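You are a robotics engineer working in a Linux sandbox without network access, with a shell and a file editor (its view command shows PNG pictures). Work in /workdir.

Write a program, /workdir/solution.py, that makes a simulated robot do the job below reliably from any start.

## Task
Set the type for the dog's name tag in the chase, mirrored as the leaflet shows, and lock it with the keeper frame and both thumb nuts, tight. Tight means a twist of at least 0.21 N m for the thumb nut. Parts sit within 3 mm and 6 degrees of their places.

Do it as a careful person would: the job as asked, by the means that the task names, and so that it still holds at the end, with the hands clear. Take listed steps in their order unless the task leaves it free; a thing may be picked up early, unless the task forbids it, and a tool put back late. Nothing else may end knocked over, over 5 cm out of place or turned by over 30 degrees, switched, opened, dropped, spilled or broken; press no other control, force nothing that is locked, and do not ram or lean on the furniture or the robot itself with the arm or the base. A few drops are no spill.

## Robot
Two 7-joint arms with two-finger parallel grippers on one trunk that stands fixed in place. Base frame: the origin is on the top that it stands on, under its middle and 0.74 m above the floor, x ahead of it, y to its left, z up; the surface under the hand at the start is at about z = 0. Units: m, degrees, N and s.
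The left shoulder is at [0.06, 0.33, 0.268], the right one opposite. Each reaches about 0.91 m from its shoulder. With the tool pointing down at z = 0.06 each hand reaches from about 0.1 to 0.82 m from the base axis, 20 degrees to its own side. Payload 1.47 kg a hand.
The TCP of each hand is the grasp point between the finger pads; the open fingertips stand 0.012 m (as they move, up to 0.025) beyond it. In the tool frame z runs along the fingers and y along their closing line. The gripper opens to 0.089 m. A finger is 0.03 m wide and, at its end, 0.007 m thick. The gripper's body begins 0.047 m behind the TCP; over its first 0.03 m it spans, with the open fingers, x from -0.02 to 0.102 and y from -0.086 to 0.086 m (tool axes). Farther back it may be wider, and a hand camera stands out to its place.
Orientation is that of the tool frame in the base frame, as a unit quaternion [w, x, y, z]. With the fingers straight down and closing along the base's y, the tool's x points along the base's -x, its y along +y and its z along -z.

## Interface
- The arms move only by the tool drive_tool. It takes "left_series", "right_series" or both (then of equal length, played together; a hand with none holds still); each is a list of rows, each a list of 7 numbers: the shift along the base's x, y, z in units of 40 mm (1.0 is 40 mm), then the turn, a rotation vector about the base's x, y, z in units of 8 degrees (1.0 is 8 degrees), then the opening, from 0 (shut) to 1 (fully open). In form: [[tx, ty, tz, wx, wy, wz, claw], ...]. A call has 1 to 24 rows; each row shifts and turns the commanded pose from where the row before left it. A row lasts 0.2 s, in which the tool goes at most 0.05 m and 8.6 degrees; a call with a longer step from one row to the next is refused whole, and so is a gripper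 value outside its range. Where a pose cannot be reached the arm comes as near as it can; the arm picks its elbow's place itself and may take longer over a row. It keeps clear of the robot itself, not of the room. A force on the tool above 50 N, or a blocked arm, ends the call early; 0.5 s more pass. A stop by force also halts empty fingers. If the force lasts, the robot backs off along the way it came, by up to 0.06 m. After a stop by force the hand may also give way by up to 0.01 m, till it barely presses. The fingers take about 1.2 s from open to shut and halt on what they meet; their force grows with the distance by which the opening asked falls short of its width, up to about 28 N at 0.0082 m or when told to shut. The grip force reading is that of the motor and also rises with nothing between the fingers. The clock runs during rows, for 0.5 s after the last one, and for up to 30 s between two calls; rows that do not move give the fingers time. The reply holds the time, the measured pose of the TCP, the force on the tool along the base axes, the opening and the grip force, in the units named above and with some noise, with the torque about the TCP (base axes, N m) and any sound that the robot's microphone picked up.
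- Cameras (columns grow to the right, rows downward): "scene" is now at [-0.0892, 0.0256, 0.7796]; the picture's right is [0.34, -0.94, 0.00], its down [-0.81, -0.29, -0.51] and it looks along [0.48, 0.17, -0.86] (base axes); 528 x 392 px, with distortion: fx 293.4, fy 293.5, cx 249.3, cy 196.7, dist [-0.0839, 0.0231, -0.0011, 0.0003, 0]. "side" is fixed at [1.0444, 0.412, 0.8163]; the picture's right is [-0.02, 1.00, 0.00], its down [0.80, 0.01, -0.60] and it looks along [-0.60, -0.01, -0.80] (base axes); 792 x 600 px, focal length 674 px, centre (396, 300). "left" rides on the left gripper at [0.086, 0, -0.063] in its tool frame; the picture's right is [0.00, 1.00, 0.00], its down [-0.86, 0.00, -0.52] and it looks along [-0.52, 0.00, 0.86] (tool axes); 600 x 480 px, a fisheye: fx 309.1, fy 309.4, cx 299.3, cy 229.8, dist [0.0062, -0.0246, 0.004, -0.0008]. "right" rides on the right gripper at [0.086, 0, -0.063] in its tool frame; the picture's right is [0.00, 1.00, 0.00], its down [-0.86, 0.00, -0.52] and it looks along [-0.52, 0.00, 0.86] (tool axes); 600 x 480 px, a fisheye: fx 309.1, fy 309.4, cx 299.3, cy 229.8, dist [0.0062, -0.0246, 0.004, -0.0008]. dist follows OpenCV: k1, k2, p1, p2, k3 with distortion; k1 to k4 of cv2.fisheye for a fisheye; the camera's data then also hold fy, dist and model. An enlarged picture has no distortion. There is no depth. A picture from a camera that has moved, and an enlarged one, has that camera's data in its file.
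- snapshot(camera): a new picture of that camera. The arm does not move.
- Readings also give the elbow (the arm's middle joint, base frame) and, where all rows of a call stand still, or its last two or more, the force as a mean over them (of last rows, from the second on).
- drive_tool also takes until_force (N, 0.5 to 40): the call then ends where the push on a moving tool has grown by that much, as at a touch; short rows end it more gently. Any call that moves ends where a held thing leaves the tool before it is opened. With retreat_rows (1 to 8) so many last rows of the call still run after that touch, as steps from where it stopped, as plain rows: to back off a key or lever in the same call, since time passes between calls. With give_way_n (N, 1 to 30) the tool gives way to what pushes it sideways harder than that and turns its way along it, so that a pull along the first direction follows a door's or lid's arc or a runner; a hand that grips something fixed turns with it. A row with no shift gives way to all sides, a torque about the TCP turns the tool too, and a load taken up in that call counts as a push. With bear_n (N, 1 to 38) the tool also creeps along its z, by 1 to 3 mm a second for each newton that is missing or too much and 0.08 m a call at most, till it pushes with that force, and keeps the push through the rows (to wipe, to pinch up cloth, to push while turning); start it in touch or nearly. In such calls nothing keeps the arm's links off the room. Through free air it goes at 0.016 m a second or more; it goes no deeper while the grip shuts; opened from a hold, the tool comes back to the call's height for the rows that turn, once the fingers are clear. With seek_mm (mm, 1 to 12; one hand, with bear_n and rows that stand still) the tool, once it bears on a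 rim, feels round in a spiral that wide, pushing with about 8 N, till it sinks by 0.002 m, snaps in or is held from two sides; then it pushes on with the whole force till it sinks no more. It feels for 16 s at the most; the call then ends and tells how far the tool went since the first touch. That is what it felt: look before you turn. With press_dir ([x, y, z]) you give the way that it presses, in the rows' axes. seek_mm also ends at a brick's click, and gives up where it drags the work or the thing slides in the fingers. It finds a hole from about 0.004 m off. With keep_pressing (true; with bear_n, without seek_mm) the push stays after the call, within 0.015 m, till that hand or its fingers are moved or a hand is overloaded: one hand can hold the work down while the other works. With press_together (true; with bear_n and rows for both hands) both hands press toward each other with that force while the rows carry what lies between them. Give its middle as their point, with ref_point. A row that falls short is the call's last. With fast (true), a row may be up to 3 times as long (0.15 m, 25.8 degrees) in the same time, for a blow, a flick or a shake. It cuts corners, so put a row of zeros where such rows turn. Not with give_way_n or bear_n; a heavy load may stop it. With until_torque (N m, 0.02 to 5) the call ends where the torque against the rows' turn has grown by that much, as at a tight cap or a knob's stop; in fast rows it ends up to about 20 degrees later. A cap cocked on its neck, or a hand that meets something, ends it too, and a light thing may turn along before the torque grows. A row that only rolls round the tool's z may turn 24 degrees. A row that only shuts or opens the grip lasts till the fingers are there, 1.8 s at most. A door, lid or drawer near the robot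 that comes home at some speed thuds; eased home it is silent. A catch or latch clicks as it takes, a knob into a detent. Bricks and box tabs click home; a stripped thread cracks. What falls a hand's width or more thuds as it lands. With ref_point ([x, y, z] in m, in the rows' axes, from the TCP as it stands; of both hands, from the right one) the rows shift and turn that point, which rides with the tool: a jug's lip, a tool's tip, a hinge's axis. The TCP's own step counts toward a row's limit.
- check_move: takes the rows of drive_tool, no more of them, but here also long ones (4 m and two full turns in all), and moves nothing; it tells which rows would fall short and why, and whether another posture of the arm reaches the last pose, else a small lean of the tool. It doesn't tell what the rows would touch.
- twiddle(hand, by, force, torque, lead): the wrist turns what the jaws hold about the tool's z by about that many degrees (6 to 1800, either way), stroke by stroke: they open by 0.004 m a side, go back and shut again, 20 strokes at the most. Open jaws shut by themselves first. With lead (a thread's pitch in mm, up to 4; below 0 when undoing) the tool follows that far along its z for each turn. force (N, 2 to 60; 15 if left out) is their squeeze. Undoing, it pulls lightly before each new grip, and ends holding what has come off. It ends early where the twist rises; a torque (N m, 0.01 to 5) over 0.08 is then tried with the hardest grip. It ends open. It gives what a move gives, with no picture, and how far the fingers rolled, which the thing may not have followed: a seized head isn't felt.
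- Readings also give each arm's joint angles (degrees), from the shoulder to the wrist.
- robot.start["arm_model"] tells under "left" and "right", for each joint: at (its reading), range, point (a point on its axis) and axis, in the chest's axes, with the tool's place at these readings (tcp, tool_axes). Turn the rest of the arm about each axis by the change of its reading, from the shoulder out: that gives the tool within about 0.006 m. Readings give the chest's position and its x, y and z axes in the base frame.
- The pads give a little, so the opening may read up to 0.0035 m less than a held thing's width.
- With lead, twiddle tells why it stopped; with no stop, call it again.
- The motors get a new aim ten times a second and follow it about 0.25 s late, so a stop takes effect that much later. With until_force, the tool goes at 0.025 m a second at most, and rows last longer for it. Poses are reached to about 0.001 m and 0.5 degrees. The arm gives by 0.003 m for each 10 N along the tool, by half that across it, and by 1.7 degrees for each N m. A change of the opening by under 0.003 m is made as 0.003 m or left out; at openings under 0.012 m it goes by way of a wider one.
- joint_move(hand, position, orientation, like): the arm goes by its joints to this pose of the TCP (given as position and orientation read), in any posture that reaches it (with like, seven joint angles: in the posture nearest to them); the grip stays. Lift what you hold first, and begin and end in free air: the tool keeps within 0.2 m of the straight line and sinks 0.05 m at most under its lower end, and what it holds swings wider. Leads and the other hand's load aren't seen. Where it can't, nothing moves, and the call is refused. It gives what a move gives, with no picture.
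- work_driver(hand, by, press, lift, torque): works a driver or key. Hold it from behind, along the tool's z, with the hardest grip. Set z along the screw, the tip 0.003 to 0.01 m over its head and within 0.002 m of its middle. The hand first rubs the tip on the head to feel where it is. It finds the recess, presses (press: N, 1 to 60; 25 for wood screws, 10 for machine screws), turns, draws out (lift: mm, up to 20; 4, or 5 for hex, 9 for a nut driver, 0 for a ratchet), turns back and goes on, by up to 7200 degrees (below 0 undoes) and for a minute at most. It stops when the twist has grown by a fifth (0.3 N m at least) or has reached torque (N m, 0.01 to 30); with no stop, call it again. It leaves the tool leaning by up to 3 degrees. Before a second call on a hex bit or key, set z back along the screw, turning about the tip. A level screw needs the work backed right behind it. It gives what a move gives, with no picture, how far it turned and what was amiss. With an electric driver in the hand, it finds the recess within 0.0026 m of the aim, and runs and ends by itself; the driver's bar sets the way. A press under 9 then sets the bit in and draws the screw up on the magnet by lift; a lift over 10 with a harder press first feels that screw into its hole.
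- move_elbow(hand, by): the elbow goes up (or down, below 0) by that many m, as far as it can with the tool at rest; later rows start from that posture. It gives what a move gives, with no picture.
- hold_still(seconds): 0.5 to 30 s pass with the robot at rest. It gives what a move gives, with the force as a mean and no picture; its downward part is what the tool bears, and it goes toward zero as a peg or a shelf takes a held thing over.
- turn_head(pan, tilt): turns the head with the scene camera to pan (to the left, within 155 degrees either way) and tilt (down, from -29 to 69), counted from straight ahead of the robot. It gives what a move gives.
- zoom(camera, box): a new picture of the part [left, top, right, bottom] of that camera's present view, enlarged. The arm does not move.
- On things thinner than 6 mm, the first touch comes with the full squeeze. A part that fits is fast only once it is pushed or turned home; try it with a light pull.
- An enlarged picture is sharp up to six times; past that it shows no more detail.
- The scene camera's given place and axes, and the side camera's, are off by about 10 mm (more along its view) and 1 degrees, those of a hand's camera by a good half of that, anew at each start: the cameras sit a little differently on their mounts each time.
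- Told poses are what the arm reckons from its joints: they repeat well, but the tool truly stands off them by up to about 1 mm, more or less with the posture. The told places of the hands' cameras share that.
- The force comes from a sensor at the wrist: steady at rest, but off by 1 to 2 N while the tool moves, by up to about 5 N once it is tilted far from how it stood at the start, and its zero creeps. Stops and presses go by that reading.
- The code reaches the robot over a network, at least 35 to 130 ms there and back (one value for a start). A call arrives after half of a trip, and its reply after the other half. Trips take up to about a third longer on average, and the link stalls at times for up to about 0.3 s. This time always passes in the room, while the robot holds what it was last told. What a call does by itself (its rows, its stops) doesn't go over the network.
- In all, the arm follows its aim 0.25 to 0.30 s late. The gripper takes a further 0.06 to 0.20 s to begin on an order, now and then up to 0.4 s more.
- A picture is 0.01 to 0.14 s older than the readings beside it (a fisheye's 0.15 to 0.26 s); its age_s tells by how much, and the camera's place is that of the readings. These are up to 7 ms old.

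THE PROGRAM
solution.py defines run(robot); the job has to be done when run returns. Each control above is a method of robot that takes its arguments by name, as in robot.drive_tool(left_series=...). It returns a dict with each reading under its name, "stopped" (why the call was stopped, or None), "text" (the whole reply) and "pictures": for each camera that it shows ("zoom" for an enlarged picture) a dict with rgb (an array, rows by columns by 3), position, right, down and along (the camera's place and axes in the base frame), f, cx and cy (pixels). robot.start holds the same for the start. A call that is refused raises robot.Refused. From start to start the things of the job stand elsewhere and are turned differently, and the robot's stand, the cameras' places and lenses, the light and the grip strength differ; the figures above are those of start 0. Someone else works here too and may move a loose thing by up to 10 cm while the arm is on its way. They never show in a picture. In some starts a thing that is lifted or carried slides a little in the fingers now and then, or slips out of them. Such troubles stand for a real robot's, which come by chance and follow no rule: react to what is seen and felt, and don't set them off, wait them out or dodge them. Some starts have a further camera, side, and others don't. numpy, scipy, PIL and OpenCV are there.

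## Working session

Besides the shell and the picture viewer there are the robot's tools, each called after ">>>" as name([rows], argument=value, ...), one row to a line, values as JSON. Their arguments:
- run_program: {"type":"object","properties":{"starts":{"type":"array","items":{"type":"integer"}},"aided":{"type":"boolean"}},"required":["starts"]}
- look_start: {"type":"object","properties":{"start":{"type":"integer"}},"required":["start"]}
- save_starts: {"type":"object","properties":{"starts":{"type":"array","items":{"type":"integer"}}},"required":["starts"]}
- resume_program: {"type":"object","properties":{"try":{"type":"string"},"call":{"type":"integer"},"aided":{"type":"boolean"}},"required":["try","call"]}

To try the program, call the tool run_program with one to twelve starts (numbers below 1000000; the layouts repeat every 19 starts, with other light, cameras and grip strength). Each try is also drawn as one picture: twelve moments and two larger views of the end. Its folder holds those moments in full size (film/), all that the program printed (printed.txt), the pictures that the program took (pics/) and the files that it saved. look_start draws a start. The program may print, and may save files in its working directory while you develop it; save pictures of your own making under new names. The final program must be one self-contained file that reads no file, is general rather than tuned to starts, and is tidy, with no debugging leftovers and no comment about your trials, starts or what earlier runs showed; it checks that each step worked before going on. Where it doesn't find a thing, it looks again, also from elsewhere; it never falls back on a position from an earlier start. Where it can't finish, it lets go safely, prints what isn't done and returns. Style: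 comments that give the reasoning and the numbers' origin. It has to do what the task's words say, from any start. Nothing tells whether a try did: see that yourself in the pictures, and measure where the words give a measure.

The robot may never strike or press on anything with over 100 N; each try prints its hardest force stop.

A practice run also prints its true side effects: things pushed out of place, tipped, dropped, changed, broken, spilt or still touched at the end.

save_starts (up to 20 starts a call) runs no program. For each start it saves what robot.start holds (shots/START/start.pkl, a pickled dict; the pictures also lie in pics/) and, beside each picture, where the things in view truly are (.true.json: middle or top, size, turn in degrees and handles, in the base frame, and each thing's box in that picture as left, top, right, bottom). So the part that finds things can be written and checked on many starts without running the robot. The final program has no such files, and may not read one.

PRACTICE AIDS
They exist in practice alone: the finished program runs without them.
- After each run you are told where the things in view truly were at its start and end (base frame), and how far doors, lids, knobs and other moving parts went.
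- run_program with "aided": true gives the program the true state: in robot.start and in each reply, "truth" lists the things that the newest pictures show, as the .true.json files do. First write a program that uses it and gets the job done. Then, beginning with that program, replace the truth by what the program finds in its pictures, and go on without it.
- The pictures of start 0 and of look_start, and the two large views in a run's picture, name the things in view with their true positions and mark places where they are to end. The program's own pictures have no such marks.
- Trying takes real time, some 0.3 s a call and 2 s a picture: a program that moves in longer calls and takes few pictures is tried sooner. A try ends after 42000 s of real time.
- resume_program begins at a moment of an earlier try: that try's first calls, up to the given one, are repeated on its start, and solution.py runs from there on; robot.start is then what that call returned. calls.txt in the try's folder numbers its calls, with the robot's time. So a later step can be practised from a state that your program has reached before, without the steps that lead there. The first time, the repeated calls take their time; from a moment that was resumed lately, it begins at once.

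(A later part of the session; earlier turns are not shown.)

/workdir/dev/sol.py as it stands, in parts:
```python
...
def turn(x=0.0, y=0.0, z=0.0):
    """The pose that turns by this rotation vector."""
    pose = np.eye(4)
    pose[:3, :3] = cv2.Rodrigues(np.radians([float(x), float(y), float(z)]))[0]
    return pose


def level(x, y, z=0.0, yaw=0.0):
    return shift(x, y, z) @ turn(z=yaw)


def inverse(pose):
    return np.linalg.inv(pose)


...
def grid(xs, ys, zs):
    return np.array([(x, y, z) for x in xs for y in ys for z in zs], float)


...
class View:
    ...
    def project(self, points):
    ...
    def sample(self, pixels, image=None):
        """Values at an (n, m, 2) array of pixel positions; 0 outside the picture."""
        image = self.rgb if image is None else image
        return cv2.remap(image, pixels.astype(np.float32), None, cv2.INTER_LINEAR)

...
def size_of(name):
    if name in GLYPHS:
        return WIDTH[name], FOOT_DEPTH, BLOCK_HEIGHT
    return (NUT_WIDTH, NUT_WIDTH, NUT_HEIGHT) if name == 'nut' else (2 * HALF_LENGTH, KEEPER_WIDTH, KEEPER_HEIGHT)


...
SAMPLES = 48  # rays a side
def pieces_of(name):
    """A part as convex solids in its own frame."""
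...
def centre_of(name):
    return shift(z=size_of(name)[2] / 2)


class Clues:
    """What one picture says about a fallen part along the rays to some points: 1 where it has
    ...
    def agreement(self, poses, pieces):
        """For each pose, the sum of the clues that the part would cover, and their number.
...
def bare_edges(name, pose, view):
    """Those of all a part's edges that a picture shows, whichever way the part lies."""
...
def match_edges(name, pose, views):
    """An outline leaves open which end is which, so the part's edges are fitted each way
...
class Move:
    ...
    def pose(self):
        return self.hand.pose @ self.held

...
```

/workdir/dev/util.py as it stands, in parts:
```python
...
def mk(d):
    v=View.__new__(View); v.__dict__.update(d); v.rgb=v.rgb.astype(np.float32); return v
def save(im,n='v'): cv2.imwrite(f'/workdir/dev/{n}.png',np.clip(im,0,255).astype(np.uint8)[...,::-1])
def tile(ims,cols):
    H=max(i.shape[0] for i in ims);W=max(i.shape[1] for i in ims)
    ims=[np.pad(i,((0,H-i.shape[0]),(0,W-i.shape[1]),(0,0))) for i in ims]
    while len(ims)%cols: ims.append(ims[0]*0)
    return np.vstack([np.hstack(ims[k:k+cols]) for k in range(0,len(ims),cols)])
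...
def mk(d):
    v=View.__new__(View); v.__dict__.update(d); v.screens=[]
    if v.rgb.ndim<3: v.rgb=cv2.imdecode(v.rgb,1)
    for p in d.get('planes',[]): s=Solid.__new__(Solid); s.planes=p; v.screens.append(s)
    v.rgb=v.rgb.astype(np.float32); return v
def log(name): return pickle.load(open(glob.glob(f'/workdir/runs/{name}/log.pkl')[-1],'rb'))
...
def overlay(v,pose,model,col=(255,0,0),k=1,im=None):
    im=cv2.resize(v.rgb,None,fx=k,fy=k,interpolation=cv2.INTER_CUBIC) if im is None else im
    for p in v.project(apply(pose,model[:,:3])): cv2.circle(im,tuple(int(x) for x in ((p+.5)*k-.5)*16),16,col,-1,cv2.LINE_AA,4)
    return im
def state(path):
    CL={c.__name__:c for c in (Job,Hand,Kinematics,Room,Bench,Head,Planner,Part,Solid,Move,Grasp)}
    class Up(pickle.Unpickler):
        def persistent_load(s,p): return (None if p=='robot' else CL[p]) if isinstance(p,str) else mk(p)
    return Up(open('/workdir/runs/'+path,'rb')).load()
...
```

>>> run_program(starts=[56,57,58,59,60,61,62,63,64,65,66,67])

```text
start 56: the program ran to its end; ended at 1176 s after 760 calls; force stops 0; side effects: none; picture: runs/045_start56/film.png
truly, at the start (base frame, m): paw block middle [0.386, -0.063, 0.018], turned 118.0 degrees; letter m block middle [0.314, -0.011, 0.018], turned 133.0 degrees; letter a block middle [0.204, -0.04, 0.018], turned 107.0 degrees; letter p block middle [0.096, 0.035, 0.018], turned 179.0 degrees; letter l block middle [0.271, -0.06, 0.018], turned 116.0 degrees; letter e block middle [0.328, -0.08, 0.018], turned -121.0 degrees; bone block middle [0.447, -0.199, 0.018], turned 167.0 degrees; keeper frame middle [0.632, -0.35, 0.016], turned -46.0 degrees; thumb nut middle [0.407, -0.437, 0.007], turned -51.0 degrees;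 thumb nut middle [0.489, -0.317, 0.007], turned -1.0 degrees; leaflet middle [0.533, 0.036, 0.133], turned -58.0 degrees; frame rest middle [0.632, -0.35, 0.006], turned -46.0 degrees; letter t block middle [0.17, 0.081, 0.018], turned -43.0 degrees
truly, at the end (base frame, m): paw block middle [0.359, -0.243, 0.03], turned -46.0 degrees; letter m block middle [0.343, -0.227, 0.03], turned -45.0 degrees; letter a block middle [0.329, -0.213, 0.03], turned -45.0 degrees; letter p block middle [0.316, -0.2, 0.03], turned -45.0 degrees; letter l block middle [0.305, -0.189, 0.03], turned -45.0 degrees; letter e block middle [0.295, -0.179, 0.03], turned -45.0 degrees; bone block middle [0.281, -0.164, 0.03], turned -45.0 degrees; keeper frame middle [0.32, -0.204, 0.026], turned 135.0 degrees; thumb nut middle [0.39, -0.274, 0.037], turned -109.0 degrees; thumb nut middle [0.249, -0.133, 0.037], turned 167.0 degrees
E: stopped in row 7 (left hand): the held thing left the tool; the commanded pose is now the measured one
E: stopped (right hand): the held thing left the tool; the commanded pose is now the measured one
paw: stopped in row 6 (right hand): the held thing left the tool; the commanded pose is now the measured one
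keeper: the keeper met something above its place
DONE 10 []
real 1508

start 57: the program ran to its end; ended at 1237 s after 813 calls; force stops 0; side effects: none; picture: runs/045_start57/film.png
truly, at the start (base frame, m): paw block middle [0.753, 0.35, 0.018], turned 110.0 degrees; letter m block middle [0.779, 0.409, 0.018], turned 174.0 degrees; letter a block middle [0.565, 0.561, 0.018], turned 38.0 degrees; letter p block middle [0.698, 0.575, 0.018], turned 64.0 degrees; letter l block middle [0.384, 0.133, 0.018], turned 118.0 degrees; letter e block middle [0.527, 0.322, 0.018], turned -17.0 degrees; bone block middle [0.503, 0.364, 0.018], turned 32.0 degrees; keeper frame middle [0.227, -0.079, 0.016], turned -139.0 degrees; thumb nut middle [0.517, 0.222, 0.007], turned 59.0 degrees; thumb nut middle [0.099, 0.073, 0.007], turned 13.0 degrees; leaflet middle [0.575, 0.018, 0.133], turned -138.0 degrees; letter t block middle [0.646, 0.396, 0.018], turned -133.0 degrees; frame rest middle [0.227, -0.079, 0.006], turned -139.0 degrees
truly, at the end (base frame, m): paw block middle [0.322, 0.207, 0.03], turned -135.0 degrees; letter m block middle [0.338, 0.223, 0.03], turned -135.0 degrees; letter a block middle [0.353, 0.237, 0.03], turned -135.0 degrees; letter p block middle [0.366, 0.249, 0.03], turned -135.0 degrees; letter l block middle [0.377, 0.26, 0.03], turned -135.0 degrees; letter e block middle [0.387, 0.271, 0.03], turned -135.0 degrees; bone block middle [0.401, 0.285, 0.03], turned -135.0 degrees; keeper frame middle [0.362, 0.246, 0.026], turned -135.0 degrees; thumb nut middle [0.432, 0.316, 0.037], turned 50.0 degrees; thumb nut middle [0.292, 0.176, 0.037], turned 169.0 degrees
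bone: stopped in row 6 (left hand): the held thing left the tool; the commanded pose is now the measured one
paw: stopped (left hand): the held thing left the tool; the commanded pose is now the measured one
paw: stopped in row 3 (left hand): the held thing left the tool; the commanded pose is now the measured one
paw: stopped in row 3 (left hand): the held thing left the tool; the commanded pose is now the measured one
paw: stopped in row 3 (left hand): the held thing left the tool; the commanded pose is now the measured one
paw: the paw did not come up with the fingers
DONE 10 []
real 1612

start 58: the program ran to its end; ended at 876 s after 643 calls; force stops 0; side effects: none; picture: runs/045_start58/film.png
truly, at the start (base frame, m): paw block middle [0.343, -0.068, 0.018], turned -165.0 degrees; letter m block middle [0.046, -0.074, 0.018], turned -105.0 degrees; letter a block middle [0.193, 0.033, 0.018], turned -21.0 degrees; letter p block middle [-0.071, 0.071, 0.018], turned 97.0 degrees; letter l block middle [0.102, -0.215, 0.018], turned -108.0 degrees; letter e block middle [-0.002, 0.091, 0.018], turned -114.0 degrees; bone block middle [0.158, -0.255, 0.018], turned 29.0 degrees; keeper frame middle [0.527, -0.348, 0.016], turned -37.0 degrees; thumb nut middle [0.317, -0.126, 0.007], turned -177.0 degrees; thumb nut middle [0.427, -0.187, 0.007], turned 126.0 degrees; leaflet middle [0.532, -0.02, 0.133], turned -43.0 degrees; frame rest middle [0.527, -0.348, 0.006], turned -37.0 degrees; letter t block middle [0.099, 0.081, 0.018], turned -43.0 degrees
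truly, at the end (base frame, m): paw block middle [0.289, -0.244, 0.03], turned -46.0 degrees; letter m block middle [0.273, -0.227, 0.03], turned -45.0 degrees; letter a block middle [0.259, -0.213, 0.03], turned -45.0 degrees; letter p block middle [0.246, -0.2, 0.03], turned -45.0 degrees; letter l block middle [0.235, -0.19, 0.03], turned -45.0 degrees; letter e block middle [0.224, -0.179, 0.03], turned -45.0 degrees; bone block middle [0.21, -0.165, 0.03], turned -45.0 degrees; keeper frame middle [0.249, -0.203, 0.026], turned -45.0 degrees; thumb nut middle [0.179, -0.133, 0.037], turned 172.0 degrees; thumb nut middle [0.319, -0.274, 0.037], turned 110.0 degrees
L: stopped in row 7 (left hand): the held thing left the tool; the commanded pose is now the measured one
DONE 10 []
real 1126

start 59: the program ran to its end; ended at 728 s after 549 calls; force stops 0; side effects: none; picture: runs/045_start59/film.png
truly, at the start (base frame, m): paw block middle [0.608, 0.45, 0.018], turned 44.0 degrees; letter m block middle [0.469, 0.378, 0.018], turned 20.0 degrees; letter a block middle [0.522, 0.549, 0.018], turned 103.0 degrees; letter p block middle [0.365, 0.155, 0.018], turned 59.0 degrees; letter l block middle [0.603, 0.275, 0.018], turned -110.0 degrees; letter e block middle [0.268, 0.402, 0.018], turned -133.0 degrees; bone block middle [0.292, 0.079, 0.018], turned 5.0 degrees; keeper frame middle [0.15, -0.037, 0.016], turned -126.0 degrees; thumb nut middle [0.422, 0.198, 0.007], turned 115.0 degrees; thumb nut middle [0.167, 0.29, 0.007], turned 58.0 degrees; leaflet middle [0.589, -0.005, 0.133], turned -124.0 degrees; frame rest middle [0.15, -0.037, 0.006], turned -126.0 degrees
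truly, at the end (base frame, m): paw block middle [0.323, 0.207, 0.03], turned -135.0 degrees; letter m block middle [0.338, 0.222, 0.03], turned -135.0 degrees; letter a block middle [0.353, 0.237, 0.03], turned -135.0 degrees; letter p block middle [0.365, 0.249, 0.03], turned -135.0 degrees; letter l block middle [0.376, 0.26, 0.03], turned -135.0 degrees; letter e block middle [0.387, 0.271, 0.03], turned -135.0 degrees; bone block middle [0.401, 0.285, 0.03], turned -135.0 degrees; keeper frame middle [0.363, 0.247, 0.026], turned 45.0 degrees; thumb nut middle [0.432, 0.316, 0.037], turned 113.0 degrees; thumb nut middle [0.292, 0.176, 0.037], turned -63.0 degrees
DONE 10 []
real 993

start 60: the program ran to its end; ended at 767 s after 544 calls; force stops 0; side effects: none; picture: runs/045_start60/film.png
truly, at the start (base frame, m): paw block middle [0.453, 0.1, 0.018], turned -123.0 degrees; letter m block middle [0.511, 0.527, 0.018], turned 106.0 degrees; letter a block middle [0.346, 0.352, 0.018], turned -105.0 degrees; letter p block middle [0.434, 0.191, 0.018], turned 139.0 degrees; letter l block middle [0.74, 0.354, 0.018], turned 35.0 degrees; letter e block middle [0.486, 0.453, 0.018], turned 141.0 degrees; bone block middle [0.561, 0.325, 0.018], turned 9.0 degrees; keeper frame middle [0.286, 0.075, 0.016], turned -147.0 degrees; thumb nut middle [0.334, -0.09, 0.007], turned 101.0 degrees; thumb nut middle [0.074, -0.046, 0.007], turned -141.0 degrees; leaflet middle [0.629, 0.022, 0.133], turned -136.0 degrees; frame rest middle [0.286, 0.075, 0.006], turned -147.0 degrees
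truly, at the end (base frame, m): paw block middle [0.323, 0.207, 0.03], turned -135.0 degrees; letter m block middle [0.339, 0.222, 0.03], turned -135.0 degrees; letter a block middle [0.353, 0.237, 0.03], turned -135.0 degrees; letter p block middle [0.365, 0.25, 0.03], turned -135.0 degrees; letter l block middle [0.377, 0.26, 0.03], turned -135.0 degrees; letter e block middle [0.387, 0.271, 0.03], turned -135.0 degrees; bone block middle [0.401, 0.285, 0.03], turned -135.0 degrees; keeper frame middle [0.363, 0.246, 0.026], turned 45.0 degrees; thumb nut middle [0.432, 0.316, 0.037], turned 139.0 degrees; thumb nut middle [0.292, 0.176, 0.037], turned -55.0 degrees
nut: the nut is not seen clearly where it was
DONE 10 []
real 1045

start 61: the program ran to its end; ended at 802 s after 610 calls; force stops 0; side effects: none; picture: runs/045_start61/film.png
truly, at the start (base frame, m): paw block middle [0.255, -0.001, 0.018], turned 0.0 degrees; letter m block middle [0.208, -0.162, 0.018], turned 60.0 degrees; letter a block middle [0.322, 0.06, 0.018], turned -34.0 degrees; letter p block middle [0.373, 0.035, 0.018], turned -141.0 degrees; letter l block middle [0.429, 0.017, 0.018], turned -108.0 degrees; letter e block middle [0.416, -0.159, 0.018], turned -50.0 degrees; bone block middle [0.325, 0.003, 0.018], turned 98.0 degrees; keeper frame middle [0.814, -0.008, 0.016], turned -34.0 degrees; thumb nut middle [0.727, -0.191, 0.007], turned -145.0 degrees; thumb nut middle [0.49, 0.039, 0.007], turned -136.0 degrees; leaflet middle [0.623, 0.222, 0.133], turned -1.0 degrees; letter t block middle [0.213, 0.027, 0.018], turned 2.0 degrees; leather name tag middle [0.16, 0.192, 0.002], turned 6.0 degrees
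truly, at the end (base frame, m): paw block middle [0.576, -0.068, 0.03], turned 0.0 degrees; letter m block middle [0.553, -0.068, 0.03], turned 0.0 degrees; letter a block middle [0.533, -0.068, 0.03], turned 0.0 degrees; letter p block middle [0.515, -0.068, 0.03], turned 0.0 degrees; letter l block middle [0.5, -0.068, 0.03], turned 0.0 degrees; letter e block middle [0.485, -0.068, 0.03], turned 0.0 degrees; bone block middle [0.465, -0.068, 0.03], turned 180.0 degrees; keeper frame middle [0.521, -0.068, 0.026], turned 0.0 degrees; thumb nut middle [0.62, -0.068, 0.037], turned -157.0 degrees; thumb nut middle [0.42, -0.068, 0.037], turned -143.0 degrees
L: stopped in row 6 (left hand): the held thing left the tool; the commanded pose is now the measured one
M: stopped (left hand): the held thing left the tool; the commanded pose is now the measured one
M: stopped in row 6 (left hand): the held thing left the tool; the commanded pose is now the measured one
DONE 10 []
real 1057

start 62: the program ran to its end; ended at 792 s after 586 calls; force stops 0; side effects: none; picture: runs/045_start62/film.png
truly, at the start (base frame, m): paw block middle [0.267, 0.142, 0.018], turned -173.0 degrees; letter m block middle [0.285, -0.127, 0.018], turned 57.0 degrees; letter a block middle [0.147, -0.002, 0.018], turned 133.0 degrees; letter p block middle [0.141, 0.176, 0.018], turned 168.0 degrees; letter l block middle [0.177, -0.228, 0.018], turned 146.0 degrees; letter e block middle [0.079, -0.231, 0.018], turned -45.0 degrees; bone block middle [0.023, 0.14, 0.018], turned 49.0 degrees; keeper frame middle [0.524, -0.397, 0.016], turned -37.0 degrees; thumb nut middle [0.293, -0.346, 0.007], turned -172.0 degrees; thumb nut middle [0.413, -0.195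, 0.007], turned 116.0 degrees; leaflet middle [0.518, 0.004, 0.133], turned -28.0 degrees; frame rest middle [0.524, -0.397, 0.006], turned -37.0 degrees
truly, at the end (base frame, m): paw block middle [0.289, -0.243, 0.03], turned -45.0 degrees; letter m block middle [0.273, -0.227, 0.03], turned -44.0 degrees; letter a block middle [0.258, -0.213, 0.03], turned -45.0 degrees; letter p block middle [0.246, -0.2, 0.03], turned -45.0 degrees; letter l block middle [0.235, -0.189, 0.03], turned -45.0 degrees; letter e block middle [0.224, -0.179, 0.03], turned -45.0 degrees; bone block middle [0.21, -0.164, 0.03], turned 135.0 degrees; keeper frame middle [0.249, -0.204, 0.026], turned 135.0 degrees; thumb nut middle [0.179, -0.133, 0.037], turned 116.0 degrees; thumb nut middle [0.319, -0.274, 0.037], turned 97.0 degrees
bone: the bone is not seen clearly where it was
DONE 10 []
real 1081

start 63: the program ran to its end; ended at 3237 s after 2224 calls; force stops 0; side effects: none; picture: runs/045_start63/film.png
truly, at the start (base frame, m): paw block middle [0.226, 0.144, 0.018], turned -105.0 degrees; letter m block middle [0.153, -0.134, 0.018], turned -171.0 degrees; letter a block middle [0.358, -0.114, 0.018], turned -57.0 degrees; letter p block middle [-0.033, 0.112, 0.018], turned 100.0 degrees; letter l block middle [0.246, 0.025, 0.018], turned -64.0 degrees; letter e block middle [0.167, 0.001, 0.018], turned 145.0 degrees; bone block middle [0.118, 0.195, 0.018], turned 55.0 degrees; keeper frame middle [0.634, -0.378, 0.016], turned -62.0 degrees; thumb nut middle [0.448, -0.321, 0.007], turned -131.0 degrees; thumb nut middle [0.422, -0.193, 0.007], turned 179.0 degrees; leaflet middle [0.595, -0.009, 0.133], turned -33.0 degrees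; leather name tag middle [0.249, 0.235, 0.002], turned -39.0 degrees; frame rest middle [0.634, -0.378, 0.006], turned -62.0 degrees; letter t block middle [0.17, 0.081, 0.018], turned -43.0 degrees
truly, at the end (base frame, m): paw block middle [0.226, 0.144, 0.018], turned -105.0 degrees; letter m block middle [0.153, -0.134, 0.018], turned -171.0 degrees; letter a block middle [0.358, -0.114, 0.018], turned -57.0 degrees; letter p block middle [-0.033, 0.112, 0.018], turned 100.0 degrees; letter l block middle [0.246, 0.025, 0.018], turned -64.0 degrees; letter e block middle [0.167, 0.001, 0.018], turned 145.0 degrees; bone block middle [0.287, -0.165, 0.033], turned -45.0 degrees; keeper frame middle [0.634, -0.378, 0.016], turned -62.0 degrees; thumb nut middle [0.448, -0.321, 0.007], turned -131.0 degrees; thumb nut middle [0.422, -0.193, 0.007], turned 179.0 degrees
bone: stopped (right hand): the held thing left the tool; the commanded pose is now the measured one
bone: the bone met something above its place
DONE 0 []
real 3947

start 64: the program ran to its end; ended at 797 s after 574 calls; force stops 0; side effects: none; picture: runs/045_start64/film.png
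truly, at the start (base frame, m): paw block middle [0.579, 0.386, 0.018], turned 86.0 degrees; letter m block middle [0.688, 0.42, 0.018], turned 173.0 degrees; letter a block middle [0.579, 0.558, 0.018], turned 157.0 degrees; letter p block middle [0.535, 0.298, 0.018], turned -107.0 degrees; letter l block middle [0.513, 0.376, 0.018], turned -139.0 degrees; letter e block middle [0.484, 0.241, 0.018], turned 137.0 degrees; bone block middle [0.473, 0.501, 0.018], turned 42.0 degrees; keeper frame middle [0.17, -0.021, 0.016], turned -145.0 degrees; thumb nut middle [0.507, 0.108, 0.007], turned 25.0 degrees; thumb nut middle [0.269, -0.1, 0.007], turned -119.0 degrees; leaflet middle [0.59, -0.026, 0.133], turned -133.0 degrees; letter t block middle [0.646, 0.396, 0.018], turned -133.0 degrees; frame rest middle [0.17, -0.021, 0.006], turned -145.0 degrees
truly, at the end (base frame, m): paw block middle [0.323, 0.206, 0.03], turned -135.0 degrees; letter m block middle [0.338, 0.222, 0.03], turned -136.0 degrees; letter a block middle [0.353, 0.237, 0.03], turned -135.0 degrees; letter p block middle [0.365, 0.25, 0.03], turned -135.0 degrees; letter l block middle [0.377, 0.26, 0.03], turned -135.0 degrees; letter e block middle [0.387, 0.271, 0.03], turned -135.0 degrees; bone block middle [0.401, 0.285, 0.03], turned -135.0 degrees; keeper frame middle [0.362, 0.246, 0.026], turned 45.0 degrees; thumb nut middle [0.432, 0.316, 0.037], turned 4.0 degrees; thumb nut middle [0.292, 0.176, 0.037], turned -47.0 degrees
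paw: stopped in row 7 (left hand): the held thing left the tool; the commanded pose is now the measured one
DONE 10 []
real 1089

start 65: the program ran to its end; ended at 617 s after 477 calls; force stops 0; side effects: none; picture: runs/045_start65/film.png
truly, at the start (base frame, m): paw block middle [0.061, -0.1, 0.018], turned 136.0 degrees; letter m block middle [0.471, -0.316, 0.018], turned -125.0 degrees; letter a block middle [0.381, -0.006, 0.018], turned -33.0 degrees; letter p block middle [0.288, 0.078, 0.018], turned 27.0 degrees; letter l block middle [0.405, -0.133, 0.018], turned 19.0 degrees; letter e block middle [0.127, -0.062, 0.018], turned -10.0 degrees; bone block middle [0.292, -0.299, 0.018], turned 176.0 degrees; keeper frame middle [0.663, -0.277, 0.016], turned -49.0 degrees; thumb nut middle [0.436, -0.464, 0.007], turned 62.0 degrees; thumb nut middle [0.433, -0.052, 0.007], turned 46.0 degrees; leaflet middle [0.599, 0.016, 0.133], turned -48.0 degrees; letter t block middle [0.17, 0.081, 0.018], turned -43.0 degrees; frame rest middle [0.663, -0.277, 0.006], turned -49.0 degrees; leather name tag middle [0.249, 0.235, 0.002], turned -39.0 degrees
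truly, at the end (base frame, m): paw block middle [0.36, -0.243, 0.03], turned -45.0 degrees; letter m block middle [0.343, -0.227, 0.03], turned -45.0 degrees; letter a block middle [0.329, -0.213, 0.03], turned -45.0 degrees; letter p block middle [0.316, -0.2, 0.03], turned -45.0 degrees; letter l block middle [0.305, -0.189, 0.03], turned -45.0 degrees; letter e block middle [0.295, -0.179, 0.03], turned -45.0 degrees; bone block middle [0.281, -0.164, 0.03], turned 135.0 degrees; keeper frame middle [0.32, -0.204, 0.026], turned 135.0 degrees; thumb nut middle [0.39, -0.274, 0.037], turned 6.0 degrees; thumb nut middle [0.249, -0.133, 0.037], turned -103.0 degrees
DONE 10 []
real 856

start 66: the program ran to its end; ended at 847 s after 601 calls; force stops 0; side effects: none; picture: runs/045_start66/film.png
truly, at the start (base frame, m): paw block middle [0.676, 0.34, 0.018], turned 118.0 degrees; letter m block middle [0.452, 0.14, 0.018], turned -85.0 degrees; letter a block middle [0.544, 0.512, 0.018], turned -33.0 degrees; letter p block middle [0.785, 0.477, 0.018], turned -40.0 degrees; letter l block middle [0.491, 0.178, 0.018], turned -44.0 degrees; letter e block middle [0.545, 0.222, 0.018], turned 128.0 degrees; bone block middle [0.566, 0.337, 0.018], turned -143.0 degrees; keeper frame middle [0.186, 0.009, 0.016], turned -140.0 degrees; thumb nut middle [0.366, 0.11, 0.007], turned 131.0 degrees; thumb nut middle [0.127, 0.136, 0.007], turned 171.0 degrees; leaflet middle [0.553, -0.01, 0.133], turned -145.0 degrees; frame rest middle [0.186, 0.009, 0.006], turned -140.0 degrees
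truly, at the end (base frame, m): paw block middle [0.323, 0.207, 0.03], turned -135.0 degrees; letter m block middle [0.338, 0.223, 0.03], turned -135.0 degrees; letter a block middle [0.353, 0.237, 0.03], turned -135.0 degrees; letter p block middle [0.366, 0.249, 0.03], turned -135.0 degrees; letter l block middle [0.376, 0.261, 0.03], turned -135.0 degrees; letter e block middle [0.387, 0.271, 0.03], turned -135.0 degrees; bone block middle [0.401, 0.285, 0.03], turned 45.0 degrees; keeper frame middle [0.363, 0.246, 0.026], turned 45.0 degrees; thumb nut middle [0.432, 0.316, 0.037], turned -9.0 degrees; thumb nut middle [0.292, 0.176, 0.037], turned 84.0 degrees
bone: stopped in row 6 (left hand): the held thing left the tool; the commanded pose is now the measured one
P: stopped in row 6 (left hand): the held thing left the tool; the commanded pose is now the measured one
DONE 10 []
real 1095

start 67: the program ran to its end; ended at 648 s after 501 calls; force stops 0; side effects: none; picture: runs/045_start67/film.png
truly, at the start (base frame, m): paw block middle [0.277, -0.056, 0.018], turned 119.0 degrees; letter m block middle [0.074, 0.136, 0.018], turned -34.0 degrees; letter a block middle [0.386, -0.079, 0.018], turned 162.0 degrees; letter p block middle [0.517, -0.208, 0.018], turned -34.0 degrees; letter l block middle [0.336, 0.05, 0.018], turned 132.0 degrees; letter e block middle [0.164, 0.023, 0.018], turned 180.0 degrees; bone block middle [0.111, 0.041, 0.018], turned 53.0 degrees; keeper frame middle [0.55, -0.363, 0.016], turned -32.0 degrees; thumb nut middle [0.372, -0.134, 0.007], turned -56.0 degrees; thumb nut middle [0.452, -0.137, 0.007], turned 118.0 degrees; leaflet middle [0.559, 0.059, 0.133], turned -47.0 degrees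; leather name tag middle [0.249, 0.235, 0.002], turned -39.0 degrees; letter t block middle [0.17, 0.081, 0.018], turned -43.0 degrees; frame rest middle [0.55, -0.363, 0.006], turned -32.0 degrees
truly, at the end (base frame, m): paw block middle [0.359, -0.243, 0.03], turned -45.0 degrees; letter m block middle [0.343, -0.227, 0.03], turned -45.0 degrees; letter a block middle [0.329, -0.213, 0.03], turned -45.0 degrees; letter p block middle [0.316, -0.2, 0.03], turned -45.0 degrees; letter l block middle [0.306, -0.189, 0.03], turned -45.0 degrees; letter e block middle [0.295, -0.179, 0.03], turned -45.0 degrees; bone block middle [0.281, -0.164, 0.03], turned -45.0 degrees; keeper frame middle [0.32, -0.203, 0.026], turned 135.0 degrees; thumb nut middle [0.249, -0.133, 0.037], turned -65.0 degrees; thumb nut middle [0.39, -0.274, 0.037], turned 104.0 degrees
DONE 10 []
real 939
```

```bash
cd /workdir; grep -v "ways\|on its foot" runs/045_start63/say.txt | sed -n 3,62p | cut -c1-190
```

```text
[115 59s L1] ADV 0  
[128 77s L5] bone right [ 0.    0.   38.57  0.   -0.   -1.   21.7 ] 45 True (280.8 -163.8 12.4 -44.9) [0. 0. 1.]
[130 81s L6]   at grasp (118.1 195.1 0.0 -124.7) (118.0 195.6 -0.4 -124.7) 1.0
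[133 84s L7]   gripped 21.9 (0.5 0.0 -0.2 -0.0) 1.0
[135 90s L7]   STOP joint_move stopped (right hand): the held thing left the tool; the commanded pose is now the measured one
[135 90s L7]   TROUBLE stopped (right hand): the held thing left the tool; the commanded pose is now the measured one
[135 90s L7] ADV 0  
[136 92s L7]   recover 0.0 (286.0 -64.7 131.9 33.8)
[146 111s L10]   votes [304.97 -20.56  13.  ] 0.8875446033318107
[158 128s L16]   suspect [304.97 -20.56  13.  ] [304.89 -19.95  12.73] [ 0.68  0.74 -0.03] [304.48 -20.24  11.15] [ 0.68  0.73 -0.01] 1011 0.89 0.71
[158 128s L16]   suspect [304.97 -20.56  13.  ] [305.19 -19.6   11.64] [ 0.68  0.73 -0.05] [304.48 -20.25  11.15] [ 0.68  0.73 -0.01] 1011 0.89 0.71
[158 128s L16]   suspect [304.97 -20.56  13.  ] [305.41 -19.81  11.87] [ 0.68  0.73 -0.05] [304.48 -20.25  11.15] [ 0.68  0.73 -0.01] 1010 0.89 0.71
[158 128s L16] ADV 0  doubt
[158 128s L16] ADV 0  
[162 162s L16] bone left [18.86  0.   12.8  -1.   -0.    0.   25.7 ] 111 False (245.7 -284.1 12.5 135.1) [-0.71  0.71 -0.  ]
[164 168s L16]   gripped 26.1 25.7
[169 179s L16]   down True [ 0.02 -0.66 -0.92] [ 0.   0.1 -1.9]
[171 182s L16] ADV 0 lost 
[181 200s L19]   votes [ 235.16 -274.26   13.  ] 0.870683681912382
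[193 215s L25]   suspect [ 235.16 -274.26   13.  ] [ 232.67 -271.87   11.43] [-0.71  0.7  -0.01] [ 233.2  -272.44   10.85] [-0.71  0.7  -0.01] 936 0.85 0.7
[193 215s L25]   suspect [ 235.16 -274.26   13.  ] [ 232.55 -271.3    11.79] [-0.71  0.7   0.02] [ 233.21 -272.44   10.85] [-0.71  0.7  -0.01] 936 0.85 0.7
[193 215s L25]   suspect [ 235.16 -274.26   13.  ] [ 232.56 -272.07   11.18] [-0.71  0.7  -0.04] [ 233.21 -272.44   10.85] [-0.71  0.7  -0.01] 936 0.85 0.7
[193 215s L25] ADV 0  
[197 242s L25] bone left [20.9  -0.   36.57 -0.93  0.   -0.37 21.7 ] 45 False (281.2 -319.6 0.0 135.1) [0. 0. 1.]
[199 247s L25]   gripped 21.9 21.7
[206 263s L25]   down True [ 0.45 -1.3  -0.03] [ 0.   0.8 -0.6]
[208 266s L25] ADV 0  
[215 278s L27] bone left [ 0.    0.   38.57  0.   -0.   -1.   21.7 ] 21 True (280.8 -163.8 12.4 -44.9) [0. 0. 1.]
[217 282s L28]   at grasp (279.9 -319.0 0.0 135.1) (279.7 -319.2 0.5 134.4) 0.99
[220 285s L29]   gripped 21.9 (0.1 0.2 0.5 -0.7) 0.94
[224 292s L30]   tracked [-0.   -0.02  0.06  0.    0.    0.41] 0.99
[225 292s L31]   chase (319.9 -203.8 22.2 -45.0)
[226 294s L31]   STOP drive_tool stopped in row 3 (left hand): the held thing left the tool; the commanded pose is now the measured one
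[226 294s L31]   TROUBLE the bone met something above its place
[226 294s L31] ADV 0  
[227 296s L31]   recover 0.0 (283.1 -166.9 79.2 -44.3)
[238 316s L34]   votes [ 280.95 -164.69   20.  ] 0.5757067963062132
[252 338s L40]   suspect [ 280.95 -164.69   20.  ] [ 288.17 -162.1    20.64] [0.51 0.66 0.56] [ 286.29 -163.74   20.39] [0.51 0.68 0.53] 668 0.67 0.33
[252 338s L40]   suspect [ 280.95 -164.69   20.  ] [ 287.94 -162.04   20.46] [0.54 0.66 0.53] [ 286.13 -164.12   20.85] [0.5  0.7  0.51] 631 0.61 0.33
[252 338s L40]   suspect [ 280.95 -164.69   20.  ] [ 288.37 -161.99   22.6 ] [0.54 0.64 0.55] [ 288.61 -162.84   27.52] [-0.58 -0.61 -0.55] 342 0.27 0.36
[252 338s L40]   votes [483.06  33.2    6.  ] -6.704747039277704e-06
[541 499s L43]   votes [ 283.16 -166.32   20.  ] 0.7723047724861898
[554 519s L49]   suspect [ 283.16 -166.32   20.  ] [ 287.8  -161.86   20.62] [0.51 0.66 0.55] [ 286.06 -164.7    21.34] [0.52 0.69 0.49] 611 0.58 0.34
[554 519s L49]   suspect [ 283.16 -166.32   20.  ] [ 287.68 -161.89   20.68] [0.5  0.67 0.55] [ 286.19 -164.57   21.69] [0.52 0.68 0.52] 629 0.59 0.35
[554 519s L49]   suspect [ 283.16 -166.32   20.  ] [ 287.82 -161.82   20.82] [0.51 0.66 0.55] [ 286.15 -161.45   20.49] [0.52 0.69 0.5 ] 737 0.67 0.32
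[554 519s L49]   votes [  55.79 -330.53    6.  ] -1.7557387031972607e-05
[564 556s L52]   votes [ 283.16 -166.32   20.  ] 0.5437557856186553
[577 576s L58]   suspect [ 283.16 -166.32   20.  ] [ 286.51 -162.15   20.15] [0.48 0.66 0.57] [ 285.87 -164.68   21.62] [0.52 0.7  0.49] 612 0.57 0.33
[577 576s L58]   suspect [ 283.16 -166.32   20.  ] [ 288.29 -161.58   21.79] [0.5  0.66 0.56] [ 285.54 -163.69   21.46] [0.53 0.67 0.52] 648 0.62 0.33
[577 576s L58]   suspect [ 283.16 -166.32   20.  ] [ 288.28 -161.26   20.85] [0.58 0.63 0.52] [ 288.65 -162.07   25.79] [-0.61 -0.61 -0.51] 327 0.25 0.29
[577 576s L58]   votes [620. -40.   6.] -6.704747039277704e-06
[587 613s L61]   votes [ 283.16 -162.11   27.  ] 0.7755720717389512
[600 633s L67]   suspect [ 283.16 -162.11   27.  ] [ 288.68 -161.59   21.61] [0.51 0.65 0.56] [ 289.27 -159.58   22.53] [0.45 0.5  0.74] 583 0.59 0.34
[600 633s L67]   suspect [ 283.16 -162.11   27.  ] [ 288.43 -161.75   21.78] [0.52 0.66 0.55] [ 289.04 -162.17   26.7 ] [-0.56 -0.61 -0.55] 293 0.24 0.34
[600 633s L67]   suspect [ 283.16 -162.11   27.  ] [ 288.64 -162.33   21.06] [0.56 0.6  0.57] [ 287.12 -162.69   23.  ] [-0.52 -0.63 -0.58] 331 0.29 0.3
[600 633s L67]   votes [291.58 195.79   6.  ] 0.21324250584088758
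[614 670s L73]   suspect [291.58 195.79   6.  ] [273.72 215.88  22.87] [ 0.64 -0.68 -0.36] [273.14 216.64  22.57] [ 0.64 -0.69 -0.34] 439 0.39 0.27
[614 670s L73]   suspect [291.58 195.79   6.  ] [274.15 215.55  22.04] [ 0.67 -0.66 -0.35] [275.16 216.3   22.63] [-0.74  0.63  0.25] 289 0.24 0.3
[614 670s L73]   suspect [291.58 195.79   6.  ] [273.78 215.23  22.23] [ 0.63 -0.71 -0.31] [273.23 215.29  23.9 ] [-0.69  0.64  0.34] 252 0.23 0.29
[614 670s L73]   votes [ 304.21 -200.      6.  ] 0.005664830990979605
```

```bash
cd /workdir/dev && python3 - <<'EOF'
from util import *
L=log('045_start63'); ims=[]
for i in (35,37,39,44,46,48,68,70):
    v=mk(L[i][1]); ims.append(cv2.resize(v.rgb*1.1,(380,380)))
save(tile(ims,4))
EOF
```

```text
(no output)
```

View /workdir/dev/v.png

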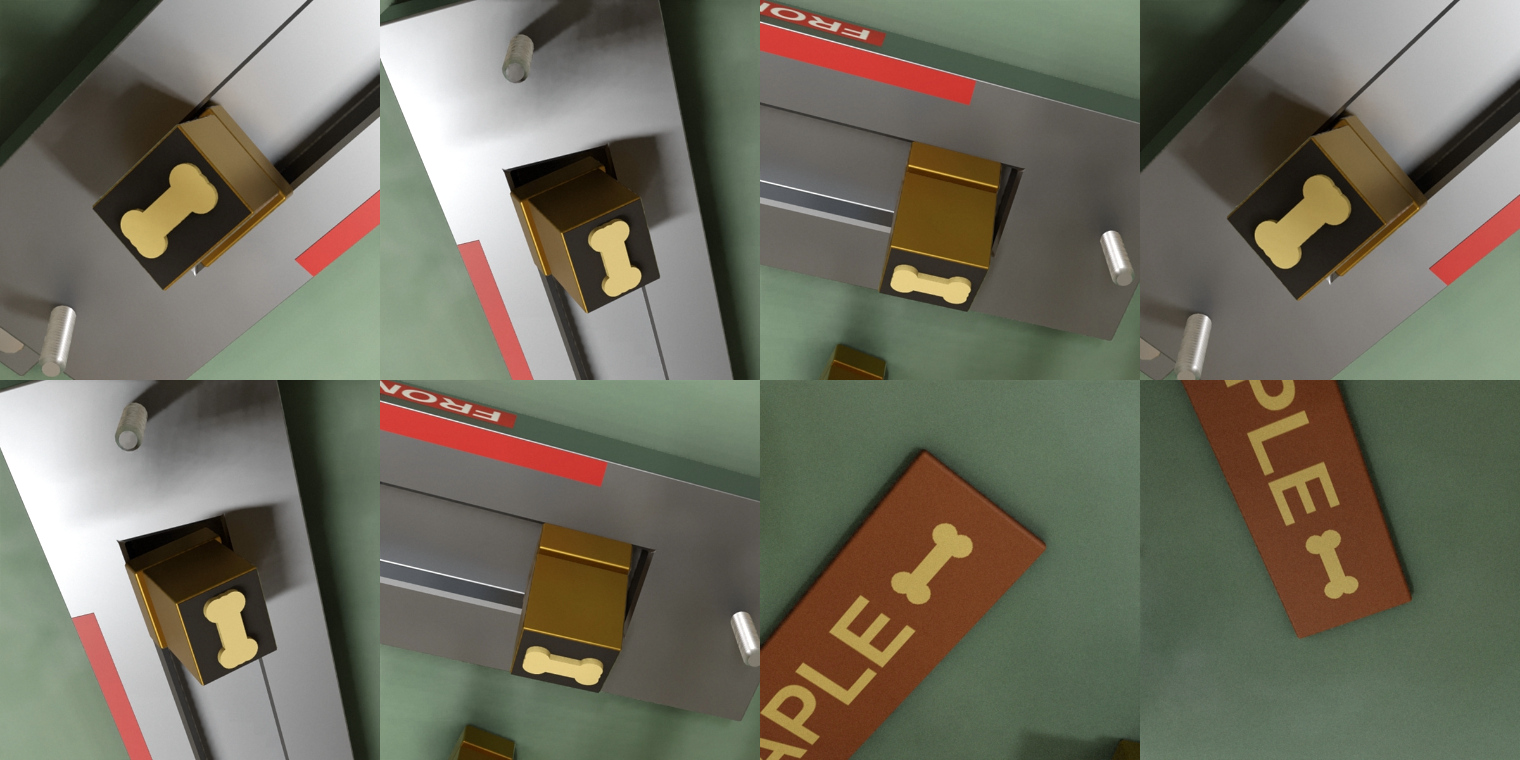

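```bash
cd /workdir/dev && cat > tl.py <<'EOF'
from util import *
import sol
L=log('045_start63'); b=state('045_start63/state_227.pkl').bench
V=[mk(L[i][1]) for i in range(34,40)]; wide,close=V[0::2],V[1::2]; spot=np.array([280.95,-164.69,20]); name='bone'
best=None
for t in (10,20,30):
    mid=level(287,-165,33,-45)@turn(x=-t); p,s=match_edges(name,mid@inverse(centre_of(name)),close); print(t,(p@centre_of(name))[:3,3],p[:3,2],s)
    if best is None or s>best[1]: best=p,s
p=best[0]; reach=0.5*np.linalg.norm(size_of(name))+14; ticks=np.linspace(-reach,reach,SAMPLES); ims=[]
for view in wide:
    across=np.linalg.svd((spot-view.pose[:3,3])[None])[2][1:]; pts=spot+grid(ticks,ticks,[0])[:,:2]@across
    c=Clues(name,view,pts,b); print(c.agreement(p[None],pieces_of(name)))
    px=view.project(pts).reshape(48,48,2); ims+= [cv2.resize(view.sample(px),(240,240)), cv2.resize(np.dstack([c.plain.reshape(48,48),c.dark.reshape(48,48),0*px[...,0]-1])*127+127,(240,240),interpolation=0)]
for v in close: ims.append(cv2.resize(overlay(v,p,bare_edges(name,p,v)),(240,240)))
save(tile(ims,6))
EOF
python3 tl.py
```

```text
Traceback (most recent call last):
  File "/workdir/dev/tl.py", line 3, in <module>
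    L=log('045_start63'); b=state('045_start63/state_227.pkl').bench
                            ~~~~~^^^^^^^^^^^^^^^^^^^^^^^^^^^^^
  File "/workdir/dev/util.py", line 37, in state
    return Up(open('/workdir/runs/'+path,'rb')).load()
              ~~~~^^^^^^^^^^^^^^^^^^^^^^^^^^^^
FileNotFoundError: [Errno 2] No such file or directory: '/workdir/runs/045_start63/state_227.pkl'
```

View /workdir/dev/v.png

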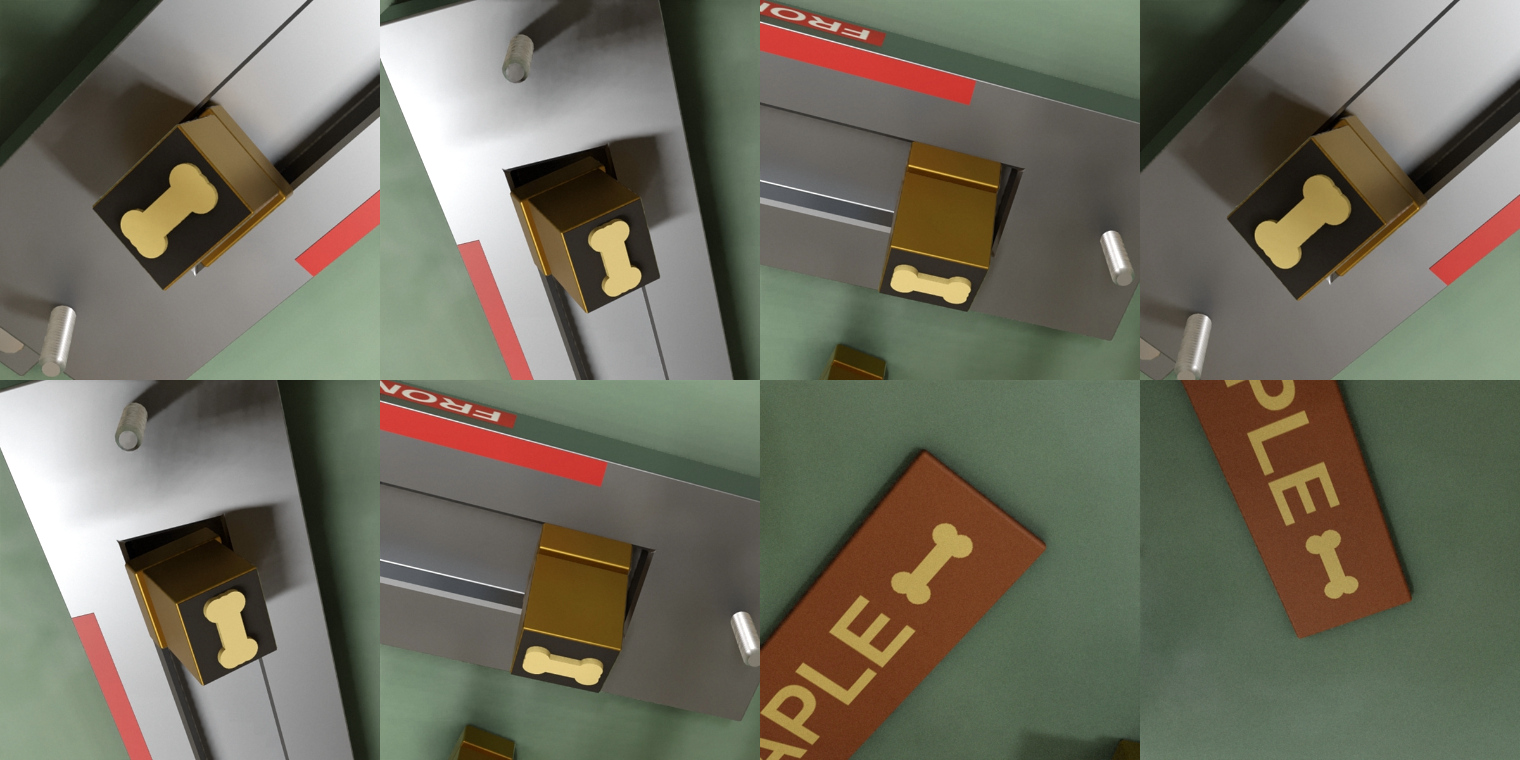

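```bash
cd /workdir/dev && sed -i 's/state_227/state_226/' tl.py && python3 tl.py
```

```text
  ways [0.41 0.55 0.43 0.38 0.5  0.5  0.5  0.5 ]
10 [ 286.25 -164.9    32.45] [0.25 0.27 0.93] 0.547662654805512
  ways [0.76 0.55 0.77 0.54 0.48 0.49 0.48 0.49]
20 [ 287.04 -164.94   32.72] [0.28 0.27 0.92] 0.7718494809101489
  ways [0.77 0.54 0.77 0.54 0.49 0.48 0.49 0.48]
30 [ 287.05 -164.95   32.72] [0.28 0.27 0.92] 0.7710678138621812
(array([149.66]), array([203.68]))
(array([237.5]), array([321.55]))
(array([304.98]), array([339.92]))
```

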